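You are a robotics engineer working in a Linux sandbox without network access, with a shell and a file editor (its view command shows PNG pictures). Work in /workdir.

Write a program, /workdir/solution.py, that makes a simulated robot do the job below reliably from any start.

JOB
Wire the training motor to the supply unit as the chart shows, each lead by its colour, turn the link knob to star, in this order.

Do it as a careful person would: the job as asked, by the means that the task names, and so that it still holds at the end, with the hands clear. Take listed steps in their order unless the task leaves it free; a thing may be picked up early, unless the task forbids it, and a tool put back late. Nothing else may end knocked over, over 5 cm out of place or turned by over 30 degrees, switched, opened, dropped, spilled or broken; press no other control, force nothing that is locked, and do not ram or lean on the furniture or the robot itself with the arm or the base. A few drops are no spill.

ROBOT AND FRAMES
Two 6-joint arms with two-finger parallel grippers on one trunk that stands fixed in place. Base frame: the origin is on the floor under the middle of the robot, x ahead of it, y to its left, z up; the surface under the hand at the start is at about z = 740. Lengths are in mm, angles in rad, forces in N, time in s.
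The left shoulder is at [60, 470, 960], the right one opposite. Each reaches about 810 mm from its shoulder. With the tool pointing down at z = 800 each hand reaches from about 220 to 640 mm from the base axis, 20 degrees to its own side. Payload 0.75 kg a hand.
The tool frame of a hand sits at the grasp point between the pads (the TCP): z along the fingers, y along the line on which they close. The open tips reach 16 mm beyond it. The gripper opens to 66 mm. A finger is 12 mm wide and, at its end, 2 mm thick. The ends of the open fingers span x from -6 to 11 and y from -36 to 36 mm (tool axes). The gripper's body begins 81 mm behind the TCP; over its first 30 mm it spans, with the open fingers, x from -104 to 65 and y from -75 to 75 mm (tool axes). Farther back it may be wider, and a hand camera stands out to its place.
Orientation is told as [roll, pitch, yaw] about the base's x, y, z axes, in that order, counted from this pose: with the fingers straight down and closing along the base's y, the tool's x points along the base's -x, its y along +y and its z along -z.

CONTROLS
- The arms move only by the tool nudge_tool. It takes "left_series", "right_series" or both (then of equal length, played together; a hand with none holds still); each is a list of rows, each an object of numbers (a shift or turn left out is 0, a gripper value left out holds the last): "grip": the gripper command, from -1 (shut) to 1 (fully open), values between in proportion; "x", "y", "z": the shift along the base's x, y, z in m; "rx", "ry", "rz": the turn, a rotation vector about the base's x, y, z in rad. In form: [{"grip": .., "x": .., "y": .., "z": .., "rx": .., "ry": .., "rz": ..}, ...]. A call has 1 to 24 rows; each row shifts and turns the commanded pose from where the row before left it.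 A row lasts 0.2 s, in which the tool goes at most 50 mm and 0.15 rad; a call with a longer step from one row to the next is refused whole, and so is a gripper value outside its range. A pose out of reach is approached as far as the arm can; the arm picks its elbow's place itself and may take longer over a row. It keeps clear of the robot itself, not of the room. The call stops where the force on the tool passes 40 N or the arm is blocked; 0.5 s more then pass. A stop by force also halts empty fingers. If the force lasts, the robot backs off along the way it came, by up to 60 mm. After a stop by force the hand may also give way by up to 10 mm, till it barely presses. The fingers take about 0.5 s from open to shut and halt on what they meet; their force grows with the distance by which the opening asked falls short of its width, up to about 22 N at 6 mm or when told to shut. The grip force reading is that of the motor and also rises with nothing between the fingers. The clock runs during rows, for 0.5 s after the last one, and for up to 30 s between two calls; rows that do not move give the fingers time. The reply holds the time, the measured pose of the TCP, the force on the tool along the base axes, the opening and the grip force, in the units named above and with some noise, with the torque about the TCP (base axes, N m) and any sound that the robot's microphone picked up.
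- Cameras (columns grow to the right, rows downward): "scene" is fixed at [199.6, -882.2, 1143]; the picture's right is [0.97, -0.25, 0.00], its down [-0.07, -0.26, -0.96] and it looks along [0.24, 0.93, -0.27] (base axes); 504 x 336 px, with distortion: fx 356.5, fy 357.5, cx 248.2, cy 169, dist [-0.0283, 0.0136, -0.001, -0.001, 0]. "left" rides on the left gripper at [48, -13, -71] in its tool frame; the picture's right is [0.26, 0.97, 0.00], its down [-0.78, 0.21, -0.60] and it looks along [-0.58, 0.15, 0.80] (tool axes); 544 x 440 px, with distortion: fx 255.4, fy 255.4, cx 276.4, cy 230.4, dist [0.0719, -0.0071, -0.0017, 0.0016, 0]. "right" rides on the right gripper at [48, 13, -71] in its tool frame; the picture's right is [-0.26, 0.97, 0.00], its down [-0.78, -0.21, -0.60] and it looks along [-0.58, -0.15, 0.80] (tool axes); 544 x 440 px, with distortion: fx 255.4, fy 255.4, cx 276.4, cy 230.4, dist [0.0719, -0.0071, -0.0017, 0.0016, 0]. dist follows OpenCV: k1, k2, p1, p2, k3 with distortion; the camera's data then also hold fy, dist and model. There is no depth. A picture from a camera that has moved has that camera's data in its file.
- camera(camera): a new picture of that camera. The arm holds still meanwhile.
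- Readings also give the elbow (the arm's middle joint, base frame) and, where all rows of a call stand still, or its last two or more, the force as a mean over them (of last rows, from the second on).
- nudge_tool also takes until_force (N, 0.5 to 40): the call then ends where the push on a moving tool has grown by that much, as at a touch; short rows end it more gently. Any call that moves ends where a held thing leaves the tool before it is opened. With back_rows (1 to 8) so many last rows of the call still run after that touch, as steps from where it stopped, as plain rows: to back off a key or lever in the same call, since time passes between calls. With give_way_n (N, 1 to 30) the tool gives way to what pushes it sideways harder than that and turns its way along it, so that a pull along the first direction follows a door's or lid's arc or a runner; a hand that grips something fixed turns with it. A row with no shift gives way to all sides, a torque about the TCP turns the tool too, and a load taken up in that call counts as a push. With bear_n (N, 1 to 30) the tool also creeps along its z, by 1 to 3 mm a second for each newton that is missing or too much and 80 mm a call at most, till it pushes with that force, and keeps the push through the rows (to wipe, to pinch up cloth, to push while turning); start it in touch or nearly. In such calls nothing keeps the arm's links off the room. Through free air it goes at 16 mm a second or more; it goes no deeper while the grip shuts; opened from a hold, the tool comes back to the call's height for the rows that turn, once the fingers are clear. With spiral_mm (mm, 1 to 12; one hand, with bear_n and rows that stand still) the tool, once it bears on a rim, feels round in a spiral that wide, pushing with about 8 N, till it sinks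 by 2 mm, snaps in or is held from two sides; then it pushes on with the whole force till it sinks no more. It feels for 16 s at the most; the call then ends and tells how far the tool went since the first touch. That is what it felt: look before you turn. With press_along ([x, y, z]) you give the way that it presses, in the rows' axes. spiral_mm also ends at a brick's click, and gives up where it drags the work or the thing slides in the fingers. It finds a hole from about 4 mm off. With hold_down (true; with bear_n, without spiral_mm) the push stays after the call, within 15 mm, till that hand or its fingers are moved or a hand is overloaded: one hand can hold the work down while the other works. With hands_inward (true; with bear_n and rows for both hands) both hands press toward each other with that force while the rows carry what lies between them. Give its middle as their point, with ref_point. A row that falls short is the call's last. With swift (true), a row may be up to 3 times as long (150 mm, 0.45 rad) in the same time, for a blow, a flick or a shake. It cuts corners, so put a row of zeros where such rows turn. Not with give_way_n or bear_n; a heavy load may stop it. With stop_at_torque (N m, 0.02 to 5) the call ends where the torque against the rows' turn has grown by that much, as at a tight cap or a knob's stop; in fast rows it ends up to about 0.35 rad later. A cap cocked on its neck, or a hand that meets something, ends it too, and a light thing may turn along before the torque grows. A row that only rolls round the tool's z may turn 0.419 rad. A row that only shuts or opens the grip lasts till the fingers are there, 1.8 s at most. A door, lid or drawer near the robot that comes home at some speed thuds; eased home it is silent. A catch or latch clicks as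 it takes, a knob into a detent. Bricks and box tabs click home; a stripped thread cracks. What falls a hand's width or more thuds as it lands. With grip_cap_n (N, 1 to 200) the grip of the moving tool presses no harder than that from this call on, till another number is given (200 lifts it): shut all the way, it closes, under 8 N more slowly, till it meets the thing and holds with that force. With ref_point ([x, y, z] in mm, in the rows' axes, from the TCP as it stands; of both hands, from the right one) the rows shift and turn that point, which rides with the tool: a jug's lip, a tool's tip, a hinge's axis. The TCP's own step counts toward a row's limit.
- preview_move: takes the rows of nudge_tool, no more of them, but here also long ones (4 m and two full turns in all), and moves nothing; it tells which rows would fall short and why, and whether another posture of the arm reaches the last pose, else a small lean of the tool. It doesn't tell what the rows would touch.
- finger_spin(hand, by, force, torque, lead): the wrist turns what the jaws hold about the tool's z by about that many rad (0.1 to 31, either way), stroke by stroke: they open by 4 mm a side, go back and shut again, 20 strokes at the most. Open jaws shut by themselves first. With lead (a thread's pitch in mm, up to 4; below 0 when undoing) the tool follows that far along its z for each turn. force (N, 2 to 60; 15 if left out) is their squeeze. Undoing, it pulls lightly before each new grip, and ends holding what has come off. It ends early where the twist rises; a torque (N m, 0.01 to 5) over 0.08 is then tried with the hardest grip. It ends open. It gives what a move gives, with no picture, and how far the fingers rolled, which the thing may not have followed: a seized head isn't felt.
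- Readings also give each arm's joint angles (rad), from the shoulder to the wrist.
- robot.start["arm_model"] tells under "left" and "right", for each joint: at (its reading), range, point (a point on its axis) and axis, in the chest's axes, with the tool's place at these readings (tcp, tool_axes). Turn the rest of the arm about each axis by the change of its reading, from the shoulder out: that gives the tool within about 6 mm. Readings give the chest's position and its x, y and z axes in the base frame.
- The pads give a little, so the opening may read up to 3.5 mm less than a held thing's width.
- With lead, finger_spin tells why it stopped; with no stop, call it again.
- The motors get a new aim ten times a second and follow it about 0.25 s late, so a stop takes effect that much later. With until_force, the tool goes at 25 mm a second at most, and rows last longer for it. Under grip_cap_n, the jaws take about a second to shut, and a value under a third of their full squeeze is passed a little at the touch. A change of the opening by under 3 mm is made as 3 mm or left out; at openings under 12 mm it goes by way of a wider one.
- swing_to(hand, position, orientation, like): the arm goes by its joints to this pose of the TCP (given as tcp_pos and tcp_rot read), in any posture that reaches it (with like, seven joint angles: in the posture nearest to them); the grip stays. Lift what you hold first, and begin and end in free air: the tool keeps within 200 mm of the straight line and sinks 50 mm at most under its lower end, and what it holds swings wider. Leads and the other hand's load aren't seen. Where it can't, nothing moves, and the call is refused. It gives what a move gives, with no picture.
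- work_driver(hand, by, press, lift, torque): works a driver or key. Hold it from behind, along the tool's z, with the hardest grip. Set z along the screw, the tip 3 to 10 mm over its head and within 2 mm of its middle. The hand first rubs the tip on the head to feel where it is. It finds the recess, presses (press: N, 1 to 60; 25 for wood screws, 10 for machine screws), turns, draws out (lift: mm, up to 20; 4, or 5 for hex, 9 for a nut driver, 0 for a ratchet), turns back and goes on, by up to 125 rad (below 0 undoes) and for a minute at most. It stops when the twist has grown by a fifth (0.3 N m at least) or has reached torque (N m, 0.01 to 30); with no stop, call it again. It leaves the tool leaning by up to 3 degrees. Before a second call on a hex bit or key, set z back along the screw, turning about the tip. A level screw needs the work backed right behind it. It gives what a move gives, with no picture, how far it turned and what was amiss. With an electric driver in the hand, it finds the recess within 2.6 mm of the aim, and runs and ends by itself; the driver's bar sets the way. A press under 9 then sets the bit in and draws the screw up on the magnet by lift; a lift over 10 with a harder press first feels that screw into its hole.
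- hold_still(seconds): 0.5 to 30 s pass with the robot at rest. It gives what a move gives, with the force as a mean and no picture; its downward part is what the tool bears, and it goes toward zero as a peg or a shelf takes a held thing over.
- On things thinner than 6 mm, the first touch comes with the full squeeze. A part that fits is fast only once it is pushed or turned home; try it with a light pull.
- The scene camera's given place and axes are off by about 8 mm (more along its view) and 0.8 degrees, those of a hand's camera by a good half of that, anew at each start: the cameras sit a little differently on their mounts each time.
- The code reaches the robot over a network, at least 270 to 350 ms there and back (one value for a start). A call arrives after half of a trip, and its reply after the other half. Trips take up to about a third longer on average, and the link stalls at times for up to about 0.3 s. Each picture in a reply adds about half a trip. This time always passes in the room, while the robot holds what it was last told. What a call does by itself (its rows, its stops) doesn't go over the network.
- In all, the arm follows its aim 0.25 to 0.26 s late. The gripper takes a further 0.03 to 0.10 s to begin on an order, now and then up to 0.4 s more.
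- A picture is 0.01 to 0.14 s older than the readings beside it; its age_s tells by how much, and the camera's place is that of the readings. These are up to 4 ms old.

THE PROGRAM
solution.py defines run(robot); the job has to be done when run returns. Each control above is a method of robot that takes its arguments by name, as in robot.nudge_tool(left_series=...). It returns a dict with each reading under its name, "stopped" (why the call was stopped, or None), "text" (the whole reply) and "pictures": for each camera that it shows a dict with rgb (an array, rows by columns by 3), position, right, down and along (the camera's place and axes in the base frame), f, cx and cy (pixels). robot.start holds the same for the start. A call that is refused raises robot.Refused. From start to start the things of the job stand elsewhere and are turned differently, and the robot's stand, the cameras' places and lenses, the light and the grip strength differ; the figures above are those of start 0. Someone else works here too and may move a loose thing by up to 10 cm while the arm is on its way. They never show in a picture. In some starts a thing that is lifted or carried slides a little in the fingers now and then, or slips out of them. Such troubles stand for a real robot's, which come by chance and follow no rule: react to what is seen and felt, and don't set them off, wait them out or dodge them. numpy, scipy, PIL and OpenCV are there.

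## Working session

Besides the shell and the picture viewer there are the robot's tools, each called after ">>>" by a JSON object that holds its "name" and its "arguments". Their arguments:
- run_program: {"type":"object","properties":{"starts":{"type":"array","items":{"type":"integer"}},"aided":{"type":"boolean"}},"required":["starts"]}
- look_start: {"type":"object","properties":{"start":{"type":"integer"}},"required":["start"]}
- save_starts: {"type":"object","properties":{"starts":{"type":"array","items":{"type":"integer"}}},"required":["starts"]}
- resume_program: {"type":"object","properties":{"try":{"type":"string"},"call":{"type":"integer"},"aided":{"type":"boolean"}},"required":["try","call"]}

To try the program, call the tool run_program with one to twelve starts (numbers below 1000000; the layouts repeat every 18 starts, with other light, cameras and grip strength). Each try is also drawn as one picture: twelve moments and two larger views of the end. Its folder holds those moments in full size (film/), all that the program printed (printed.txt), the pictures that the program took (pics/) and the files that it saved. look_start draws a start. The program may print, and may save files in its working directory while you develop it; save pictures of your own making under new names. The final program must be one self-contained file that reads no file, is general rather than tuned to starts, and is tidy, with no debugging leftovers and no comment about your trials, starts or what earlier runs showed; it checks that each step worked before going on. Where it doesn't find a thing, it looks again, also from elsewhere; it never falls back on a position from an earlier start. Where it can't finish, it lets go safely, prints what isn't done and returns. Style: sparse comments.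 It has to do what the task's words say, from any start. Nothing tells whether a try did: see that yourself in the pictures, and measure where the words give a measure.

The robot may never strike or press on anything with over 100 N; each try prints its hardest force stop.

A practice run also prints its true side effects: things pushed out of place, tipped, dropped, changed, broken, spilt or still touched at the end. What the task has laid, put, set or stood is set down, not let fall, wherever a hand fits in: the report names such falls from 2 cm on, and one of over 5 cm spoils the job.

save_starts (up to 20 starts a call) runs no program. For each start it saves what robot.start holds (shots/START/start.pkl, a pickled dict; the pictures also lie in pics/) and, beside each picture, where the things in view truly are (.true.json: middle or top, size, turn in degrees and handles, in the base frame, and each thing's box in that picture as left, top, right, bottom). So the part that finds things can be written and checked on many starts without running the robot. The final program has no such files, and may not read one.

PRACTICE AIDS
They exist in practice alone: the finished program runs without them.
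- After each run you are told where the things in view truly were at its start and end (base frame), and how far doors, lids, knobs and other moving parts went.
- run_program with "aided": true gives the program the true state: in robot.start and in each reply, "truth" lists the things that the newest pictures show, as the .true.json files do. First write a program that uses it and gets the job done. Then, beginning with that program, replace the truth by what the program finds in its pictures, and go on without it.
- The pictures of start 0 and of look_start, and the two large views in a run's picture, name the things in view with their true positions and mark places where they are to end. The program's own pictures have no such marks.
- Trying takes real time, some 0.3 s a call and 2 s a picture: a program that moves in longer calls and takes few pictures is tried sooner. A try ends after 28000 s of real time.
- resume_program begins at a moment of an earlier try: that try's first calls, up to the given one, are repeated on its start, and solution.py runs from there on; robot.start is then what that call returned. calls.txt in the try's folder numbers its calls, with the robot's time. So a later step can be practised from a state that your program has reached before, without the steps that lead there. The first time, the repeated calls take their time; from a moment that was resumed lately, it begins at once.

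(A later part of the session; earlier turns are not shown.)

```bash
cd /workdir && cat src/e_plug.py src/f_site.py
```

```text
# Plugs. A plug's own axes: along its pin, to the left, up; its place is the middle of its body.

HALF_BODY, HALF_WIDTH, PIN_TIP, TAIL_END = 16.0, 6.5, 32.0, 28.0
BODY = np.array([corner * (np.array([HALF_BODY, HALF_WIDTH, HALF_WIDTH]) - 1.1 * (1 - axis))
                 for corner in itertools.product((-1, 1), repeat=3) for axis in np.eye(3)])
TOP = BODY[BODY[:, 2] > 6]


def round_part(*sections):
    angles = np.arange(12) * np.pi / 6
    return np.array([[x, r * np.cos(a), r * np.sin(a)] for x, r in sections for a in angles])


TAIL = round_part((-HALF_BODY, 4.4), (-TAIL_END, 2.5))
CORD = round_part((-TAIL_END, 2.5), (-TAIL_END - 10, 4.0))
PIN = round_part((HALF_BODY, 2.0), (PIN_TIP - 1.4, 2.0), (PIN_TIP, 0.9))


def changes(x=(0,), y=(0,), z=(0,), pitch=(0,), yaw=(0,)):
    return np.array(list(itertools.product(x, y, z, (0,), pitch, yaw)), float)


LYING = changes(np.arange(-4, 4.1), np.arange(-2, 2.1), (-2, 0, 2, 5), (-0.12, 0, 0.12), (-0.1, 0, 0.1))
ON_BENCH = (3, 3, 2.5, 0.03, 0.06, 0.15)
STANDING_OUT = changes(x=np.arange(-13, 3.1, 0.5), y=(-1.5, 0, 1.5))
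SLIPPED = changes(x=np.arange(-7, 7.1, 0.7), z=np.arange(-7, 4.1), pitch=np.arange(-0.36, 0.37, 0.04))


class Plug:
    def __init__(self, colour, place, axes, score=0.0):
        self.colour, self.place, self.axes, self.score = colour, np.array(place, float), axes, score

    def at(self, local):
        return self.place + np.asarray(local, float) @ self.axes.T

    def moved(self, change):
        """Shifted and turned in its own axes."""
        return Plug(self.colour, self.at(change[:3]), self.axes @ turn(change[3:]), self.score)

    def solid(self):
        return Solid(self.at([-2, 0, 0]), self.axes, [2 * HALF_BODY + 12, 2 * HALF_WIDTH, 2 * HALF_WIDTH])


class BenchMap:
    """The colours on a patch of the bench, seen from above."""
    CELL = 1.25

    def __init__(self, views, solids, low, high, height):
        self.low, self.height = np.array(low, float), height
        x, y = np.meshgrid(*(np.arange(a, b, self.CELL) for a, b in zip(low, high)), indexing="ij")
        grid, names = np.dstack([x, y, np.full_like(x, height)]), COLOURS + ("mat",)
        total, weight = np.zeros(x.shape + (len(names),), np.float32), np.zeros(x.shape, np.float32)
        for view, rows in itertools.product(views, [slice(k, k + 60) for k in range(0, len(x), 60)]):
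            points = grid[rows]
            distance = np.linalg.norm(view.place - points, axis=2)
            steep = (view.place[2] - height) / distance
            shown = view.shows(points) & (steep > 0.5) & (distance < 520)
            for solid in solids:
                shown[shown] = ~solid.hides(view, points[shown])
            if shown.any():
                seen = view.sample(np.dstack([colour_maps(view)[c] for c in names + ("burnt",)]), points)
                worth = shown * steep ** 4 * (300 / distance) ** 2 * (1 - 0.7 * seen[..., -1])
                total[rows] += worth[..., None] * seen[..., :-1]
                weight[rows] += worth
        self.known = (weight > 0).astype(np.float32)
        self.maps = dict(zip(names, (total / np.maximum(weight, 1e-6)[..., None]).transpose(2, 0, 1)))
        bare = cv2.morphologyEx(np.uint8((self.maps["mat"] > 0.5) | (weight == 0)), cv2.MORPH_OPEN, np.ones((6, 6)))
        patches = ndimage.label(cv2.morphologyEx(bare, cv2.MORPH_CLOSE, np.ones((25, 25))))[0]
        self.on_mat = np.float32(patches == 1 + np.argmax(np.bincount(patches.ravel(), self.known.ravel(), 2)[1:]))

    def value(self, image, points):
        cells = (np.asarray(points)[..., :2] - self.low) / self.CELL
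        return ndimage.map_coordinates(image, np.moveaxis(cells, -1, 0), order=1, mode="nearest")

    def plugs(self, colour):
        """Whatever looks like a plug of this colour, the best first."""
        own = self.maps[colour]
        # Glare turns a black plug's flat top grey, but not its round tail.
        top = own + 0.9 * self.maps["grey"] * (colour == "black")
        core, known = (cv2.GaussianBlur(a, (0, 0), 3.5 / self.CELL) for a in (top, self.known))
        core = core / np.maximum(known, 0.7) * (ndimage.maximum_filter(own, 51) > 0.5)
        around = cv2.blur(self.maps["mat"], (45, 45)) / np.maximum(cv2.blur(self.known, (45, 45)), 0.05)
        peaks = np.argwhere((core == ndimage.maximum_filter(core, 9)) & (core > 0.55) & (around > 0.3))
        parts = [np.array(list(itertools.product(x, y)), float) for x, y in (
            (np.linspace(-14, 14, 8), (-4.5, -1.5, 1.5, 4.5)), (np.linspace(-14, 14, 8), (-12, 12)),
            (np.linspace(-38, -20, 6), (0,)), ((-30, -26, -22, 22, 26, 30), (-7.5, 7.5)), ((40, 43, 46), (-3, 0, 3)),
            ((24, 28), (0,)))]
        weights = (1, -0.6, 0.35, -0.4, -0.3, 0 if colour == "grey" else -0.15)
        yaws = np.arange(72) * np.pi / 36
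        frames = turn(yaws[:, None] * UP)
        shifts = np.array(list(itertools.product(np.arange(-8, 8.1, 2), (-1.5, 0, 1.5))))
        found = []
        for peak in sorted(peaks, key=lambda k: -core[tuple(k)])[:90]:
            centre = self.low + peak * self.CELL
            spots = [centre + np.einsum("aij,spj->aspi", frames[:, :2, :2], shifts[:, None] + part) for part in parts]
            score = sum(w * self.value(image, at).mean(2) for w, image, at in zip(weights, [top, top] + 4 * [own], spots))
            a, s = np.unravel_index(score.argmax(), score.shape)
            plug = Plug(colour, np.r_[centre + frames[a, :2, :2] @ shifts[s], self.height - 1], frames[a], score.max())
            if plug.score > 0.5:
                plug.score *= (0.5 + 0.5 * self.cord(plug)) * self.tail_matches(plug) * (1 - 0.7 * self.stripe(plug))
                plug.score *= 0.55 + 0.45 * self.value(self.on_mat, plug.at(BODY)).mean()
                found.append(plug)
        best = []
        for plug in sorted(found, key=lambda p: -p.score):
            if plug.score > 0.45 and all(np.linalg.norm(plug.place - p.place) > 22 for p in best):
                best.append(plug)
        return best

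    def stripe(self, plug):
        """How plainly its colour runs straight on past both ends, as that of a line on the bench does, from 0 to 1."""
        angle = np.linspace(-0.1, 0.1, 9)[:, None, None]
        line = np.r_[-75:-37:4, 38:76:4][:, None] * np.dstack([np.cos(angle), np.sin(angle), 0 * angle])
        left, middle, right = (self.value(self.maps[plug.colour], plug.at(line + [0, y, 0])) for y in (-9, 0, 9))
        return float(ramp(np.percentile(middle - np.maximum(left, right), 15, axis=-1).max(), 0.1, 0.35))

    def tail_matches(self, plug):
        """Tells black from grey by the tail, from 0 to 1."""
        spots = plug.at([[x, y, 0] for x in np.arange(-34, -18, 2) for y in (-1, 1)])
        blacker = np.mean(self.value(self.maps["black"] - self.maps["grey"], spots))
        return float(ramp({"black": blacker, "grey": -blacker}.get(plug.colour, 1), -0.2, 0.1))

    def cord(self, plug):
        """How plainly a thin cord of its colour runs over the mat from the plug's tail, from 0 to 1."""
        run = np.arange(0, 45, 3.0)
        start, first, second = np.array(list(itertools.product(np.linspace(-0.3, 0.3, 7), *[np.linspace(-0.04, 0.04, 9)] * 2))).T
        angle = start[:, None] + first[:, None] * np.minimum(run, 21) + second[:, None] * np.maximum(run - 21, 0)
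        along = np.dstack([-np.cos(angle), np.sin(angle), 0 * angle]) @ plug.axes.T
        line, aside = plug.at([-TAIL_END, 0, 0]) + 3 * np.cumsum(along, 1), 7 * np.cross(UP, along)
        own, mat = self.maps[plug.colour], self.maps["mat"]
        beside = np.maximum(*(self.value(own, line + k * aside) for k in (1, -1)))
        on_mat = 0.3 + 0.7 * np.minimum(*(self.value(mat, line + k * aside) for k in (1, -1)))
        seen = self.value(self.known, line)
        plain = ramp(self.value(own, line) - beside, 0.1, 0.5) * on_mat
        return float(np.max((plain * seen + 0.5 * (1 - seen)).mean(1)))

    def follow_cord(self, plug, steps=24, step=5.0):
        """Places along the plug's cord where it is plain to see: how far from the tail, the place, the heading."""
        own, bends = self.maps[plug.colour], np.linspace(-0.3, 0.3, 9)
        tracks, totals = np.array([[[*plug.at([-TAIL_END, 0, 0])[:2], heading(plug.axes) + np.pi, 0]]]), np.zeros(1)
        for _ in range(steps):
            x, y, angle, _ = np.repeat(tracks[:, -1], len(bends), 0).T
            bend = np.tile(bends, len(tracks))
            along = np.column_stack([np.cos(angle + bend), np.sin(angle + bend)])
            spots, aside = np.column_stack([x, y]) + step * along, 7 * along[:, ::-1] * [-1, 1]
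            plain = self.value(own, spots) - np.maximum(self.value(own, spots + aside), self.value(own, spots - aside))
            totals = np.repeat(totals, len(bends)) + plain - 2 * bend ** 2
            best = np.argsort(-totals)[:200]
            ends = np.column_stack([spots, angle + bend, plain])[best, None]
            tracks, totals = np.hstack([tracks[best // len(bends)], ends]), totals[best]
        track = tracks[0]
        return [(k * step, track[k, :2], track[k - 1:k + 2, 2].mean()) for k in range(3, steps)
                if track[k - 1:k + 2, 3].min() > 0.3 and track[1:k, 3].mean() > 0.2]


def outline(plug, view, body=BODY):
    """Points on the plug's visible edges, in its own axes, with their normals in the picture and their kind."""
    parts = {"body": body, "tail": TAIL, "pin": PIN, "cord": CORD}
    pixels = {name: view.project(plug.at(part)).astype(np.float32) for name, part in parts.items()}
    hulls = {name: cv2.convexHull(p, returnPoints=False)[:, 0] for name, p in pixels.items()}
    points, normals, kinds = [], [], []
    for name in ("body", "tail", "pin"):
        others = [pixels[other][hulls[other]] for other in parts if other != name]
        for i, j in zip(hulls[name], np.roll(hulls[name], -1)):
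            a, b = pixels[name][i], pixels[name][j]
            n = int(min(np.round(np.linalg.norm(b - a) / 2 + 0.2), 40))
            normal = unit([b[1] - a[1], a[0] - b[0] + 1e-9])
            normal *= np.sign(normal @ (a - pixels[name].mean(0)))
            for share in (np.arange(n) + 0.5) / n:
                if all(cv2.pointPolygonTest(o, tuple(map(float, a + share * (b - a))), True) < -1.5 for o in others):
                    points.append(parts[name][i] + share * (parts[name][j] - parts[name][i]))
                    normals.append(normal)
                    kinds.append(name)
    return np.array(points), np.array(normals), np.array(kinds)


class EdgeFinder:
    """How well the edges in a picture bear out a plug's outline."""
    OFFSETS = np.arange(-16, 16.01, 0.5)

    def __init__(self, view, colour, solids, body):
        self.view, self.solids, self.body, maps = view, solids, body, colour_maps(view)
        self.own = maps[colour] + {"black": 0.6 * maps["grey"], "grey": 0.4 * maps["black"]}.get(colour, 0)
        self.foreign = np.max([maps[c] for c in COLOURS if c != colour and {c, colour} != {"black", "grey"}], axis=0)
        self.image = cv2.GaussianBlur(view.rgb.astype(np.float32), (0, 0), 0.6)
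        self.free = np.pad(~view.fingers(3)[2:-2, 2:-2], 2).astype(np.float32)

    def profiles(self, plug):
        """For each outline point: edges across it of the right and of any kind, its slopes, whether it counts and is covered."""
        local, normals, kinds = outline(plug, self.view, self.body)
        points = plug.at(local)
        keep = self.view.sample(self.free, points) > 0.99
        for solid in self.solids:
            keep &= ~solid.hides(self.view, points)
        if keep.sum() < 8:
            return (np.zeros((0, len(self.OFFSETS))),) * 2 + (np.zeros((0, 6)), keep[:0], keep[:0])
        local, normals, kinds, pixels = local[keep], normals[keep], kinds[keep], self.view.project(points[keep])
        lines = (pixels[:, None] + self.OFFSETS[:, None] * normals[:, None]).astype(np.float32)
        image, own, foreign, free = (cv2.remap(a, lines[..., 0], lines[..., 1], cv2.INTER_LINEAR)
                                     for a in (self.image, self.own, self.foreign, self.free))
        covered = (foreign - own)[:, (self.OFFSETS < 0) & (self.OFFSETS > -3)].mean(1) > 0.3
        slope = np.linalg.norm(ndimage.gaussian_filter1d(image, 1.2, axis=1, order=1), axis=2) * (free > 0.99)
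        level = np.sqrt(image.mean((1, 2)))[:, None]
        own = np.pad(ndimage.uniform_filter1d(own, 4, axis=1), ((0, 0), (4, 4)), mode="edge")
        inner, outer, edge = own[:, :-8], own[:, 8:], slope / (slope + 0.9 * level + 1e-6)
        fitting = np.where(kinds[:, None] == "pin", 0.7 * (1 - 0.8 * outer), 0.1 + 0.2 * inner + 0.7 * ramp(inner - outer, 0, 0.7))
        moves = [self.view.project(plug.moved(d).at(local)) - pixels for d in 1e-3 * np.eye(6)]
        return fitting * edge, edge * ramp(inner, 0.1, 0.5), np.einsum("kni,ni->nk", moves, normals) / 1e-3, kinds != "pin", covered


def fit_plug(plug, views, spread, solids=(), search=None, body=BODY):
    """The pose near the given one that fits the pictures; its score is the share of the outline that is borne out."""
    finders, start, change = [EdgeFinder(v, plug.colour, solids, body) for v in views], plug, np.zeros(6)
    offsets, prior = EdgeFinder.OFFSETS, np.diag(np.array(spread, float) ** -2)
    for window in (None,) * 2 * (search is not None) + (3.0, 2.0, 1.5, 1.2, 1.2):
        strength, plain, J, counts, covered = (np.concatenate(a) for a in zip(*(f.profiles(plug) for f in finders)))
        if len(J) < 25:
            return Plug(plug.colour, start.place, start.axes)
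        if window is None:
            index = np.clip(np.round(2 * ((search - change) @ J.T - offsets[0])).astype(int), 0, len(offsets) - 1)
            gain = ndimage.gaussian_filter1d(strength, 1.5, axis=1)[np.arange(len(J)), index].sum(1)
            change = search[np.argmax(gain - 0.25 * np.sum(search ** 2 * np.diag(prior), 1))]
        else:
            near = strength * np.exp(-0.5 * (offsets / window) ** 2)
            peak = offsets[near.argmax(1)]
            weight = (strength * (np.abs(offsets - peak[:, None]) <= 1.5)) ** 4
            miss, sure = weight @ offsets / (weight.sum(1) + 1e-12), near.max(1)
            weight = sure / (1 + (miss / (0.6 * window)) ** 2)
            change = change + np.linalg.solve((J.T * weight) @ J + prior, (J.T * weight) @ miss - prior @ change)
        plug = start.moved(change)
    borne = (plain[np.arange(len(J)), near.argmax(1)] > 0.2) & (np.abs(miss) < 1.5)
    plug.score = float(np.sum(borne & counts & ~covered) / max(np.sum(counts & ~covered), 0.7 * counts.sum(), 1))
    return plug


# The bench: what stands and lies where, and how the hands get about on it.

# Poses for the left hand, mirrored for the right: x, y, z, roll, pitch, yaw.
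BENCH_VIEWS = [(320, 380, 1000, 0.0, 0.1, 0.0), (450, 350, 1000, 0.0, 0.05, 0.2), (470, 170, 990, -0.2, 0.05, -0.1),
               (380, 100, 1000, -0.15, -0.1, 0.0), (300, 120, 1000, 0.0, 0.1, 0.2)]
UNIT_VIEWS = [(400, 40, 930, -0.4, 0.1, 1.1), (400, 80, 885, -0.45, -0.3, 0.0), (330, 60, 890, -0.2, -0.55, -0.3),
              (330, 200, 890, 0.1, -0.55, -0.2), (380, 320, 885, 0.2, -0.35, -0.6), (410, 350, 950, 0.0, -0.35, -1.2)]
SPARE_VIEWS = [(360, 260, 1050, 0.0, -0.45, -0.2), (360, 120, 1060, -0.2, -0.4, 0.2), (300, 30, 960, -0.3, -0.45, 0.0),
               (340, 300, 940, 0.2, -0.5, 0.2)]
REST = (300, 430, 1020, 0.0, 0.0, 0.0)
FINGERTIP = np.array([2.25, 0.0, 16.0])
SIGHT = unit([-0.24, 0.0, 0.97])


def leaning(arm, p, angle):
    """A turn that leans the hand back toward its shoulder."""
    return turn(angle * unit(np.cross(UP, arm.chain.points[1] - p)))


class Site:
    def __init__(self, robot):
        self.arms = [Arm(robot, hand) for hand in HANDS]
        self.units, self.wiring, self.loose, self.seated, self.not_there = {}, None, [], {}, []
        self.slope = np.array([0.0, 0.0, BENCH])

    def bench(self, p):
        return self.slope @ [p[0], p[1], 1]

    def solids(self, margin=0.0, but=None):
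        solids = [box.solid(margin) for box in self.units.values()]
        if "motor" in self.units:
            box = self.units["motor"]
            solids += [Solid(box.middle + box.axes @ centre, box.axes, size) for centre, size in
                       (([55, 0, 43], [40, 40, 22]), ([145, 0, 8], [110, 150, 112]))]
        return solids + [plug.solid() for plug in self.seated.values() if plug is not but]

    def clearance(self, p, R, opening, solids, held=None):
        shape = hand_shape(round(opening))
        if held is not None:
            shape = np.vstack([shape, held.at(BODY), held.at(PIN[-12:])])
        points = p + shape @ R.T
        return min([s.distance(points).min() for s in solids if s.distance(p) < 220], default=99.0)

    def travel(self, arm, p, R):
        """Up, across and down, by the lowest way that is clear."""
        for other in self.arms:
            if other is not arm and other.busy:
                self.rest(other)
        arm.busy = True
        solids, held, (p0, R0) = self.solids(), arm.held, arm.pose
        ends = [(p0, R0), (np.asarray(p, float), R)]
        room = min(6.0, *(self.clearance(a, b, arm.opening, solids, held) - 1 for a, b in ends))
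        short = bool(np.linalg.norm(p - p0) < 40 and np.linalg.norm(turn_between(R0, R)) < 0.3)
        for height in (0,) * short + (90, 125, 160, 210):
            tops = [(arm.pulled_in(np.r_[a[:2], max(a[2], self.bench(a) + height)], b), b) for a, b in ends]
            rise = arm.line([tops[0]], 45, slow=False) if np.linalg.norm(tops[0][0] - p0) > 2 else []
            across = arm.sweep((rise or [arm.q])[-1], arm.posture(*tops[1])) if height else []
            path = rise + across + arm.line([ends[1]], 30, start=(rise + across or [arm.q])[-1])
            if all(self.clearance(*arm.chain.true_pose(q), arm.opening, solids, held) > room for q in path):
                if arm.follow(path):
                    raise Trouble(f"the {arm.hand} hand met something on its way")
                return
        raise Trouble(f"the {arm.hand} hand has no clear way")

    def visit(self, arm, pose):
        x, y, z, roll, pitch, yaw = pose
        self.travel(arm, np.array([x, y * arm.side, z], float), attitude(roll * arm.side, pitch, yaw * arm.side))

    def rest(self, arm):
        self.visit(arm, REST)
        arm.busy = False

    def look_around(self, arm, poses):
        views = []
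        for pose in poses:
            self.visit(arm, pose)
            arm.grip(FULL_OPENING)
            views.append(arm.look())
            keep("survey", views[-1])  #D
        return views

    def look_down(self, arm, target, yaw, distance=210.0, pitch=0.0):
        """A picture with the target in the part that the fingers leave free."""
        options = itertools.product(np.radians(np.arange(0, 41, 5)), 0.6 * np.arange(4, -5, -1))
        for lean, twist in sorted(options, key=lambda option: option[0] + 0.15 * option[1] ** 2):
            R = leaning(arm, target, lean) @ attitude(0, pitch, yaw + twist)
            p = target - R @ (arm.chain.mount[0] + distance * SIGHT)
            if arm.reaches(p, R) and self.clearance(p, R, FULL_OPENING, self.solids()) > 8:
                self.travel(arm, p, R)
                arm.grip(FULL_OPENING)
                return arm.look()
        raise Trouble(f"the {arm.hand} hand cannot look at {np.round(target)}")

    def survey(self):
        """Calibrates the arms, and finds the units, the wiring and the plugs."""
        chains = [arm.chain for arm in self.arms]
        for arm in self.arms:
            self.rest(arm)
        views = [v for arm in self.arms for v in self.look_around(arm, BENCH_VIEWS + UNIT_VIEWS)]
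        for attempt in range(2):
            support, marks = calibrate(chains, views)
            note("support", support)  #D
            for chain in chains:
                chain.tint = mat_tint([v for v in views if v.chain is chain])
            colour_maps.cache_clear()
            self.units = find_units(views)
            if len(self.units) == 2:
                plane = chart_plane(self.units["supply"], marks)
                self.wiring = plane and read_chart(chart_picture(plane, self.units, views))
            borne = [sum(n >= 15 for n, v in zip(support, views) if v.chain is chain) for chain in chains]
            note("units", list(self.units), self.wiring, borne)  #D
            if self.wiring and min(borne) >= 4 or attempt:
                break
            views += [v for arm in self.arms for v in self.look_around(arm, SPARE_VIEWS)]
        if not self.wiring:
            raise Trouble("the chart cannot be read" if len(self.units) == 2 else "the units were not found")
        tracks = ring_tracks(self.units, views)
        for box in self.units.values():
            fit_unit(box, views, tracks)
        self.slope[2] = np.mean([box.middle[2] for box in self.units.values()]) - SOCKET_HEIGHT
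        for arm, name in zip(self.arms[::-1], ("motor", "supply")):
            views += self.look_at_sockets(arm, self.units[name])
        tracks = ring_tracks(self.units, views)
        calibrate(chains, views, [t for t in tracks.values() if len(t) > 2])
        for box in self.units.values():
            fit_unit(box, views, tracks)
            note(box.name, box.middle, np.degrees(box.yaw), [len(tracks[box.name, k]) for k in range(5)])  #D
        LOG["err"] = {a.hand: a.chain.error.copy() for a in self.arms}  #D
        self.find_loose(views)
        points = [p.place - HALF_WIDTH * UP for p in self.loose]
        points = np.array(points + [s - SOCKET_HEIGHT * UP for box in self.units.values() for s in box.sockets[::2]])
        terms = np.c_[points[:, :2], np.ones(len(points))]
        self.slope = least_squares(lambda x: np.r_[terms @ x - points[:, 2], 100 * x[:2]], self.slope, loss="cauchy").x
        note("bench", self.slope * [1e3, 1e3, 1], terms @ self.slope - points[:, 2])  #D

    def look_at_sockets(self, arm, box):
        views = []
        for socket in box.sockets[::2]:
            for lean in np.radians(np.arange(0, 36, 5)):
                R = leaning(arm, socket, lean) @ attitude(0, -0.3, box.yaw)
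                p = socket + box.axes @ [-75, 0, 25]
                if arm.reaches(p, R) and self.clearance(p, R, arm.opening, self.solids()) > 15:
                    self.travel(arm, p, R)
                    views.append(arm.look())
                    keep("sockets", views[-1])  #D
                    break
        return views

    def fit_lying(self, plug, views, spread=ON_BENCH, search=LYING):
        """A plug's pose on the bench or on what lies there."""
        def worth(seen):
            return seen.score - 0.08 * max(0, self.bench(seen.place) + HALF_WIDTH - 2 - seen.place[2])

        # A grey plug's sides may take on the mat's colour, so that only its top stands out.
        bodies = (BODY, TOP) if plug.colour == "grey" else (BODY,)
        return max((fit_plug(plug, views, spread, self.solids(), search, body) for body in bodies), key=worth)

    def plugs_in(self, views, bench_map, colour, expected=None):
        """The plugs of a colour on a map whose outlines the best of the pictures bear out."""
        found = []
        for guess in bench_map.plugs(colour)[:6] + ([Plug(colour, expected.place, expected.axes)] if expected else []):
            guess.place[2] = self.bench(guess.place) + HALF_WIDTH
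            near = [v for v in views if v.shows(guess.at(BODY)).all() and unit(v.place - guess.place)[2] > 0.6]
            near = sorted(near, key=lambda v: np.linalg.norm(v.place - guess.place))[:3]
            if near:
                plug = self.fit_lying(guess, near)
                LOG["cands"].append((len(LOG["calls"]), colour, plug.place, guess.score, plug.score, len(near)))  #D
                if plug.score > (0.62 if guess.score else 0.9) and all(np.linalg.norm(plug.place - p.place) > 22 for p in found):
                    doubts = sum(p.colour == colour and np.linalg.norm(p.place - plug.place) < 20 for p in self.not_there)
                    doubts += 2 * (1 - bench_map.value(bench_map.on_mat, plug.at(BODY)).mean())
                    found.append(Plug(colour, plug.place, plug.axes, plug.score + 0.5 * guess.score - 0.2 * doubts))
        return sorted(found, key=lambda p: -p.score)

    def find_loose(self, views, before=()):
        """Notes the likeliest plugs; one that was seen before and is missing now is taken to lie where it did."""
        bench_map, self.loose = BenchMap(views, self.solids(4), (190, -560), (640, 560), self.bench([400, 0]) + 7.5), []
        for colour in filter(self.open_sockets, COLOURS):
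            found = self.plugs_in(views, bench_map, colour)
            found += [Plug(colour, old.place, old.axes, 0.9) for old in before
                      if old.colour == colour and all(p.score < 0.9 or np.linalg.norm(p.place - old.place) > 150 for p in found)]
            self.loose += sorted(found, key=lambda p: -p.score)[:len(self.open_sockets(colour))]
        note("loose", *[f"{p.colour}{p.place[:2].astype(int)}{p.score:.2f}" for p in self.loose])  #D

    def scan(self):
        """Finds the loose plugs anew, with more pictures while some are in doubt."""
        views, before = [], self.loose
        for poses in (BENCH_VIEWS, UNIT_VIEWS[1:5], SPARE_VIEWS):
            views += [v for arm in sorted(self.arms, key=lambda arm: not arm.busy) for v in self.look_around(arm, poses)]
            self.find_loose(views, before)
            if self.count() == 10 and all(plug.score > 0.95 for plug in self.loose):
                break

    def count(self):
        return len(self.loose) + len(self.seated)

    def open_sockets(self, colour):
        return [name for name in RINGS if (name, colour) not in self.seated]
```

```bash
cd /workdir && sed -n 1,290p src/g_job.py
```

```text
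# The job: each plug is picked up, carried to its socket and pushed home; then the knob is turned.

PIN_LENGTH = PIN_TIP - HALF_BODY
# Force, and the pitch and yaw in degrees by which a plug that sticks is rocked.
PUSHES = [(5, 0, 0), (9, 0, 0), (12, 0, 0), (15, -0.7, 0), (18, -0.7, 0), (21, -0.7, 0), (22, -2.5, 0), (22, 1.5, 0), (22, -1.5, 0),
          (23, -1, 1.5), (23, -1, -1.5), (23, 3, 0), (24, 0, 0), (25, -3.5, 0), (28, -1, 0)]


def levelled(axes):
    """The plug's axes without their roll."""
    left = unit(np.cross(UP, axes[:, 0]))
    return np.column_stack([axes[:, 0], left, np.cross(axes[:, 0], left)])


def in_hand(plug, p, R):
    """The plug in the tool's axes, as the fingers centre and square it."""
    place, along = R.T @ (plug.place - p) * [1, 0, 1], unit(R.T @ plug.axes[:, 0] * [1, 0, 1])
    left = np.array([0.0, -np.sign(along[0]), 0.0])
    return Plug(plug.colour, place, np.column_stack([along, left, np.cross(along, left)]))


def on_tool(held, p, R):
    return Plug(held.colour, p + R @ held.place, R @ held.axes)


class Grasp:
    """The fingertips' place on a plug, the hand's pitch and roll about it, and the opening on the way in."""

    def __init__(self, along=-4, aside=0, rise=-2.3, pitch=0.26, roll=0.0, opening=24):
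        self.spot, self.pitch, self.roll, self.opening = np.array([along, aside, rise]), pitch, roll, opening

    def pose(self, plug):
        axes = levelled(plug.axes)
        R = axes @ turn([self.roll, 0, 0]) @ attitude(0, -self.pitch, 0)
        return plug.place + axes @ self.spot - R @ FINGERTIP, R

    def hold(self, colour):
        plug = Plug(colour, np.zeros(3), np.eye(3))
        return in_hand(plug, *self.pose(plug))


def body_grasps(plug, pitch=None):
    """Grasps on a plug's body with their costs: ones fit for a socket if its pitch is given, else any that lift it."""
    places = (-4, -8, -1) if pitch else (-4, -11, 4, 11)
    pitches = (pitch,) if pitch else np.radians([15, 0, 30, 45, -20])
    rolls = np.radians([0, 8, -8, 14, -14] if pitch else [0, 12, -12, 22, -22])
    for along, (opening, aside), rise, tilt, roll in itertools.product(
            places, ((26, 0), (22, 0), (22, 2), (22, -2), (18, 0)), (-2.8, -1.2, 0.4), pitches, rolls):
        gap = opening / 2 * np.cos(roll) - abs(aside) - HALF_WIDTH
        cost = 0.12 * abs(along + 4) + 16 / gap ** 2 + 0.5 * (rise + 2.8) + 6 * abs(roll) + 2 * abs(tilt - pitches[0])
        if rise + HALF_WIDTH * abs(roll) < 1.6:
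            yield cost + 2.5 * (pitch is None), plug, Grasp(along, aside, rise, tilt, roll, opening)


def cord_grasps(plug, bench_map):
    """Grasps on a plug's cord with their costs; each stretch of cord stands in for a plug."""
    for run, spot, angle in bench_map.follow_cord(plug):
        for way, tilt, roll in itertools.product((np.pi, 0), np.radians([0, 20]), np.radians([0, 10, -10, 20, -20])):
            stretch = Plug(plug.colour, [*spot, bench_map.height - 5], turn((angle + way) * UP))
            yield 5.5 + 0.012 * run + 6 * abs(roll) + 2 * tilt + 0.2 * (way == 0), stretch, Grasp(0, 0, -3, tilt, roll, 20)


class Job(Site):
    def __init__(self, robot):
        super().__init__(robot)
        self.tries, self.failures = collections.Counter(), collections.defaultdict(list)
        self.standing_out, self.moved_aside, self.taken_from = {}, set(), None

    def socket(self, name, colour):
        return self.units[name].sockets[self.wiring[colour][name]]

    def socket_pose(self, arm, name, colour, held):
        """A cost and the hand's attitude for this socket, rolled as far as it takes to reach it; None if none does."""
        box, tip, options = self.units[name], held.at([PIN_TIP, 0, 0]), []
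        home = self.socket(name, colour) + PIN_LENGTH * box.axes[:, 0]
        others = [plug.solid() for plug in self.seated.values()]
        for roll in np.arange(-12, 42, 3):
            R = box.axes @ turn([-arm.side * np.radians(roll), 0, 0]) @ held.axes.T
            p = home - R @ tip
            if arm.stretch(p, R) <= REACH and self.clearance(p, R, 20, [box.solid()]) > 1:
                room = self.clearance(p, R, 20, others)
                strain = max(0, arm.stretch(p, R) - REACH + 30)
                options.append((abs(roll) + 0.7 * strain + 8 * max(0, 4 - room), R))
        return min(options, key=lambda option: option[0], default=None)

    def hands_for(self, name, colour):
        """The arms that reach this socket, the better first, each with the best pitch of its grasp."""
        best = []
        for arm in self.arms:
            poses = [(self.socket_pose(arm, name, colour, Grasp(pitch=pitch).hold(colour)), pitch) for pitch in np.radians([15, 21, 27])]
            costs = [(pose[0] + 120 * pitch + 60 * (arm is not self.arms[name == "motor"]), pitch) for pose, pitch in poses if pose]
            if costs:
                best.append((*min(costs), arm))
        return [(arm, pitch) for _, pitch, arm in sorted(best, key=lambda option: option[0])]

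    def plan_grasp(self, arm, plug, bench_map, grasps):
        """The least costly of these grasps, given what lies about and what has failed here: cost, target, grasp."""
        solids = [s for s in self.solids() if s.distance(plug.place) < 330]
        others = [p.solid() for c in COLOURS for p in bench_map.plugs(c) if p.score > 0.8 and np.linalg.norm(p.place - plug.place) > 10]
        clutter = np.max([bench_map.maps[c] for c in COLOURS if c != plug.colour], axis=0)
        # A cord that lies along the plug would be caught between the fingers. Glare on black passes for grey.
        foreign = [bench_map.maps[c] for c in COLOURS if c != plug.colour and (c, plug.colour) != ("grey", "black")]
        covered = bench_map.value(np.max(foreign, axis=0), plug.at([[x, y, 0] for x in range(-14, 15, 2) for y in (-3, 0, 3)])).mean()
        failed = [failure for place, *failure in self.failures[plug.colour] if np.linalg.norm(place - plug.place) < 30]
        options, best = [], (np.inf, None, None)
        for cost, target, grasp in grasps:
            along, aside, rise = grasp.spot
            swept = [[x, side * y, 0] for side in (1, -1) for x in along + np.linspace(-6, 6, 5)
                     for y in np.linspace(8.5 if target is plug else 4, grasp.opening / 2 + side * aside + 4, 4)]
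            cost += (12 if rise < -2 else 5) * bench_map.value(clutter, target.at(swept)).mean()
            cost += 40 * max(0, covered - 0.13) * (target is plug)
            for on_body, spot, roll in failed:
                alike = np.linalg.norm((target.at(grasp.spot) - spot)[:2]) < (2.5 if on_body else 15) and abs(grasp.roll - roll) < 0.2
                cost += (on_body == (target is plug)) * (2.5 + 2 * alike)
            options.append((cost, target, grasp))
        for cost, target, grasp in sorted(options, key=lambda option: option[0]):
            if cost >= best[0]:
                break
            p, R = grasp.pose(target)
            low = min(c[2] for side in (1, -1) for c in p + finger_corners(grasp.opening, side)[:4] @ R.T)
            if target is plug and low < min(self.bench(p), plug.place[2] - HALF_WIDTH) or arm.stretch(p, R) > REACH:
                continue
            room = self.clearance(p, R, grasp.opening, solids)
            way_in = [p - 19 * R[:, 2] + rise * UP for rise in (0, 15, 30, 50)]
            if room > 1.5 and all(self.clearance(at, R, grasp.opening, solids) > 3 for at in way_in) and arm.reaches(p, R):
                cost += 0.6 * max(0, 5 - room) + 1.5 * max(0, 1.5 - self.clearance(p, R, grasp.opening, others))
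                best = min(best, (cost, target, grasp), key=lambda option: option[0])
        note("grasp", arm.hand, covered, best[0], best[1] and (best[1] is plug or best[1].place, best[2].spot, np.degrees([best[2].pitch, best[2].roll]), best[2].opening))  #D
        return best

    def find_again(self, arm, plug):
        """Looks at a loose plug from above and sets it where it lies now; returns the picture and its map."""
        lost = False
        for _ in range(4):
            view = self.look_down(arm, plug.place, *((0.0, 290.0, -0.15) if lost else (heading(plug.axes),)))
            keep("above " + plug.colour, view)  #D
            bench_map = BenchMap([view], self.solids(3), plug.place[:2] - 150, plug.place[:2] + 150, self.bench(plug.place) + 7.5)
            found = self.plugs_in([view], bench_map, plug.colour, plug)
            if found:
                now = min(found, key=lambda p: np.linalg.norm(p.place - plug.place) - 150 * p.score)
                settled = np.linalg.norm(now.place - plug.place) < 35
                plug.place, plug.axes = now.place, now.axes
                if settled:
                    return view, bench_map
            elif lost:
                break
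            lost = not found
        self.loose.remove(plug)
        self.not_there.append(plug)
        raise Trouble(f"the {plug.colour} plug is not where it was")

    def hover(self, arm, target, grasp):
        p, R = grasp.pose(target)
        arm.grip(grasp.opening)
        self.travel(arm, arm.pulled_in(p - 19 * R[:, 2], R), R)
        return p, R

    def pinch_cord(self, arm, plug, stretch, grasp):
        p, R = self.hover(arm, stretch, grasp)
        keep("cord " + plug.colour, arm.look())  #D
        for back in (7, 0):
            arm.move(p - back * R[:, 2], R)
        arm.grip(0)
        note("pinched", arm.pose[0] - p, arm.opening, arm.force)  #D
        if not 1 < arm.opening < 8:
            self.let_go(arm)
            raise Trouble(f"the fingers did not close on the {plug.colour} cord")
        arm.held = in_hand(stretch, *arm.pose)
        self.loose.remove(plug)

    def pick_up(self, arm, plug, grasp, above, squarely):
        self.hover(arm, plug, grasp)
        near = arm.look()
        keep("near " + plug.colour, near)  #D
        seen = self.fit_lying(plug, [above, near])
        check = self.fit_lying(seen, [near], (0.5, 0.5, 0.5, 0.02, 0.02, 0.02), None)
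        note("near", seen.place, seen.place[2] - self.bench(seen.place), np.degrees(seen.axes[2, :2]), seen.score, check.score, truth(arm, seen))  #D
        if check.score < 0.5:
            raise Trouble(f"the {plug.colour} plug has moved")
        p, R = grasp.pose(seen)
        down = levelled(seen.axes) @ attitude(0, -grasp.pitch, 0)[:, 2]
        for back in (14, 10, 5, 0, 0):
            stopped = arm.move(p - back * down, R)
            short = (p - arm.pose[0]) @ down
            if stopped or short < 1 or back < 10 and short > back + 4:
                break
        note("  down", (arm.pose[0] - p) @ seen.axes, arm.force)  #D
        if stopped or short > 2.5:
            self.let_go(arm)
            raise Trouble(f"the fingers do not get down beside the {plug.colour} plug")
        arm.grip(0)
        held = in_hand(seen, *arm.pose)
        note("shut", arm.opening, held.place, np.degrees(np.arcsin(held.axes[2, 0])), truth(arm, on_tool(held, *arm.pose)))  #D
        if not (10.5 < arm.opening < 13.5 if squarely else 3 < arm.opening < 18):
            arm.grip(grasp.opening)
            raise Trouble(f"the fingers did not close on the {plug.colour} plug")
        arm.held = held
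        self.loose.remove(plug)
        up, back = (arm.pulled_in(p - 25 * R[:, 2] - shift * seen.axes[:, 0], R) for shift in (0, 15))
        arm.move(back if self.clearance(back, R, arm.opening, self.solids(), held) > 4 else up, R, via=[(p - 10 * R[:, 2], R)])

    def rake(self, plug):
        """Draws a plug away from a unit that it lies against, with shut fingers set down behind it; returns whether it could."""
        wall, solids = min((box.solid() for box in self.units.values()), key=lambda s: s.distance(plug.place)), self.solids(-3)
        arms = sorted(self.arms, key=lambda arm: abs(arm.chain.points[1, 1] - plug.place[1]))
        for along, tilt, arm, yaw in itertools.product((-27, -40, 26), (0, 0.3, -0.3, 0.55, -0.55), arms, (0, np.pi)):
            spot = plug.at([along, 0, 0])
            gap = wall.distance(spot)
            out = unit([*(wall.distance(spot + np.eye(3)[:2]) - gap), 0])
            R = np.column_stack([np.cross(out, UP), out, UP]) @ turn([-0.47, 0, 0]) @ attitude(0, tilt, yaw)
            p = np.r_[(spot - min(gap, 10) * out)[:2], self.bench(spot) + 2] - R @ FINGERTIP
            stroke = [p + ahead * out + rise * UP for ahead, rise in ((8, 60), (8, 30), (0, 20), (0, 9), (0, 0), (30, 0), (60, 0), (60, 40))]
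            if gap < 25 and all(self.clearance(at, R, 0, solids) > 0.5 and arm.reaches(at, R) for at in stroke):
                note("RAKE", arm.hand, along, tilt, yaw, gap, out)  #D
                arm.grip(0)
                self.travel(arm, stroke[1], R)
                for at in stroke[2:]:
                    arm.move(at, R, step=10)
                    note("  rake", arm.pose[0] - at, arm.force, truth(arm, plug))  #D
                plug.place = plug.place + 35 * out
                return True
        return False

    def open_place(self, name):
        """Before a unit's outer end, where no wired lead comes to lie."""
        box = self.units[name]
        return box.middle + box.axes @ [-150, -130 * self.inward(name), 0]

    def put_down(self, arm, goal):
        """Lays what is held on an open part of the bench, as near the goal as its lead and the arm allow."""
        held, yaw = arm.held, heading(arm.pose[1] @ arm.held.axes)
        front = min(box.middle[0] for box in self.units.values())
        ends = [(p.place, 0.7) for p in self.loose] + [(p.place, 3) for p in self.seated.values()]
        ends = [end for end, p in zip(ends, [*self.loose, *self.seated.values()]) if p.colour == held.colour]

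        def cost(spot):
            crowd = sum(max(0, 75 - np.linalg.norm(spot - p.place)) for p in self.loose)
            pull = sum(weight * max(0, np.linalg.norm(spot - end) - 390) for end, weight in ends)
            return np.linalg.norm((spot - goal)[:2]) + 5 * crowd + pull

        spots = [np.array([x, y, self.bench([x, y])]) for x in np.arange(front - 120, front - 215, -22) for y in np.arange(-350, 351, 25)]
        for spot in sorted(spots, key=cost):
            R = turn(yaw * UP) @ held.axes.T
            p = spot + HALF_WIDTH * UP - R @ held.place
            p[2] += 1.5 + max(0, spot[2] - (p + hand_shape(13) @ R.T)[:, 2].min())
            if self.clearance(p, R, 26, self.solids(), held) > 8 and arm.reaches(p, R):
                self.travel(arm, p + 12 * UP, R)
                arm.move(p, R, step=6)
                break
        note("put down", on_tool(held, *arm.pose).place, arm.opening)  #D
        if arm.opening > 1:
            self.loose.append(on_tool(held, *arm.pose))
        self.let_go(arm)

    def let_go(self, arm):
        arm.ease()
        arm.grip(max(20, arm.asked or 0))
        arm.held, (p, R) = None, arm.pose
        arm.move(arm.pulled_in(p - 30 * R[:, 2], R), R, via=[(p - 12 * R[:, 2], R)])

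    def check_hold(self, arm):
        """Sees how the plug sits in the fingers now; returns the picture."""
        held = arm.held
        if arm.opening < 2:
            arm.held = None
            raise Trouble(f"the {held.colour} plug has slipped out")
        view = arm.look()
        keep("held " + held.colour, view, held=(held.place, held.axes))  #D
        seen = fit_plug(on_tool(held, view.tcp, view.tool), [view], (3, 0.4, 2, 0.02, 0.08, 0.02), search=SLIPPED)
        now = Plug(held.colour, view.tool.T @ (seen.place - view.tcp), view.tool.T @ seen.axes)
        # One picture tells the pitch poorly: a small change counts by half.
        change = np.clip(np.arcsin(held.axes[:, 2] @ now.axes[:, 0]) / 2, -0.04, 0.04)
        now = now.moved([0, 0, PIN_TIP * change, 0, change, 0])
        change = (now.at([PIN_TIP, 0, 0]) - held.at([PIN_TIP, 0, 0])) @ held.axes
        note("hold", arm.opening, seen.score, change, np.degrees(held.axes[:, 2] @ now.axes[:, 0]), truth(arm, on_tool(now, *arm.pose)))  #D
        if seen.score < 0.5 or not 10.5 < arm.opening < 13.5:
            raise Trouble(f"the {held.colour} plug sits badly in the fingers")
        arm.held = now
        return view

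    def aim_pin(self, arm, name, anew):
        """Brings the pin to the mouth of its hole; returns the hand's attitude."""
        colour, box = arm.held.colour, self.units[name]
        socket, way = self.socket(name, colour), box.axes[:, 0]
        for _ in range(3):
            pose, tip = self.socket_pose(arm, name, colour, arm.held), arm.held.at([PIN_TIP, 0, 0])
            if pose is None:
                raise Trouble(f"the {colour} plug cannot go in as it is held")
```

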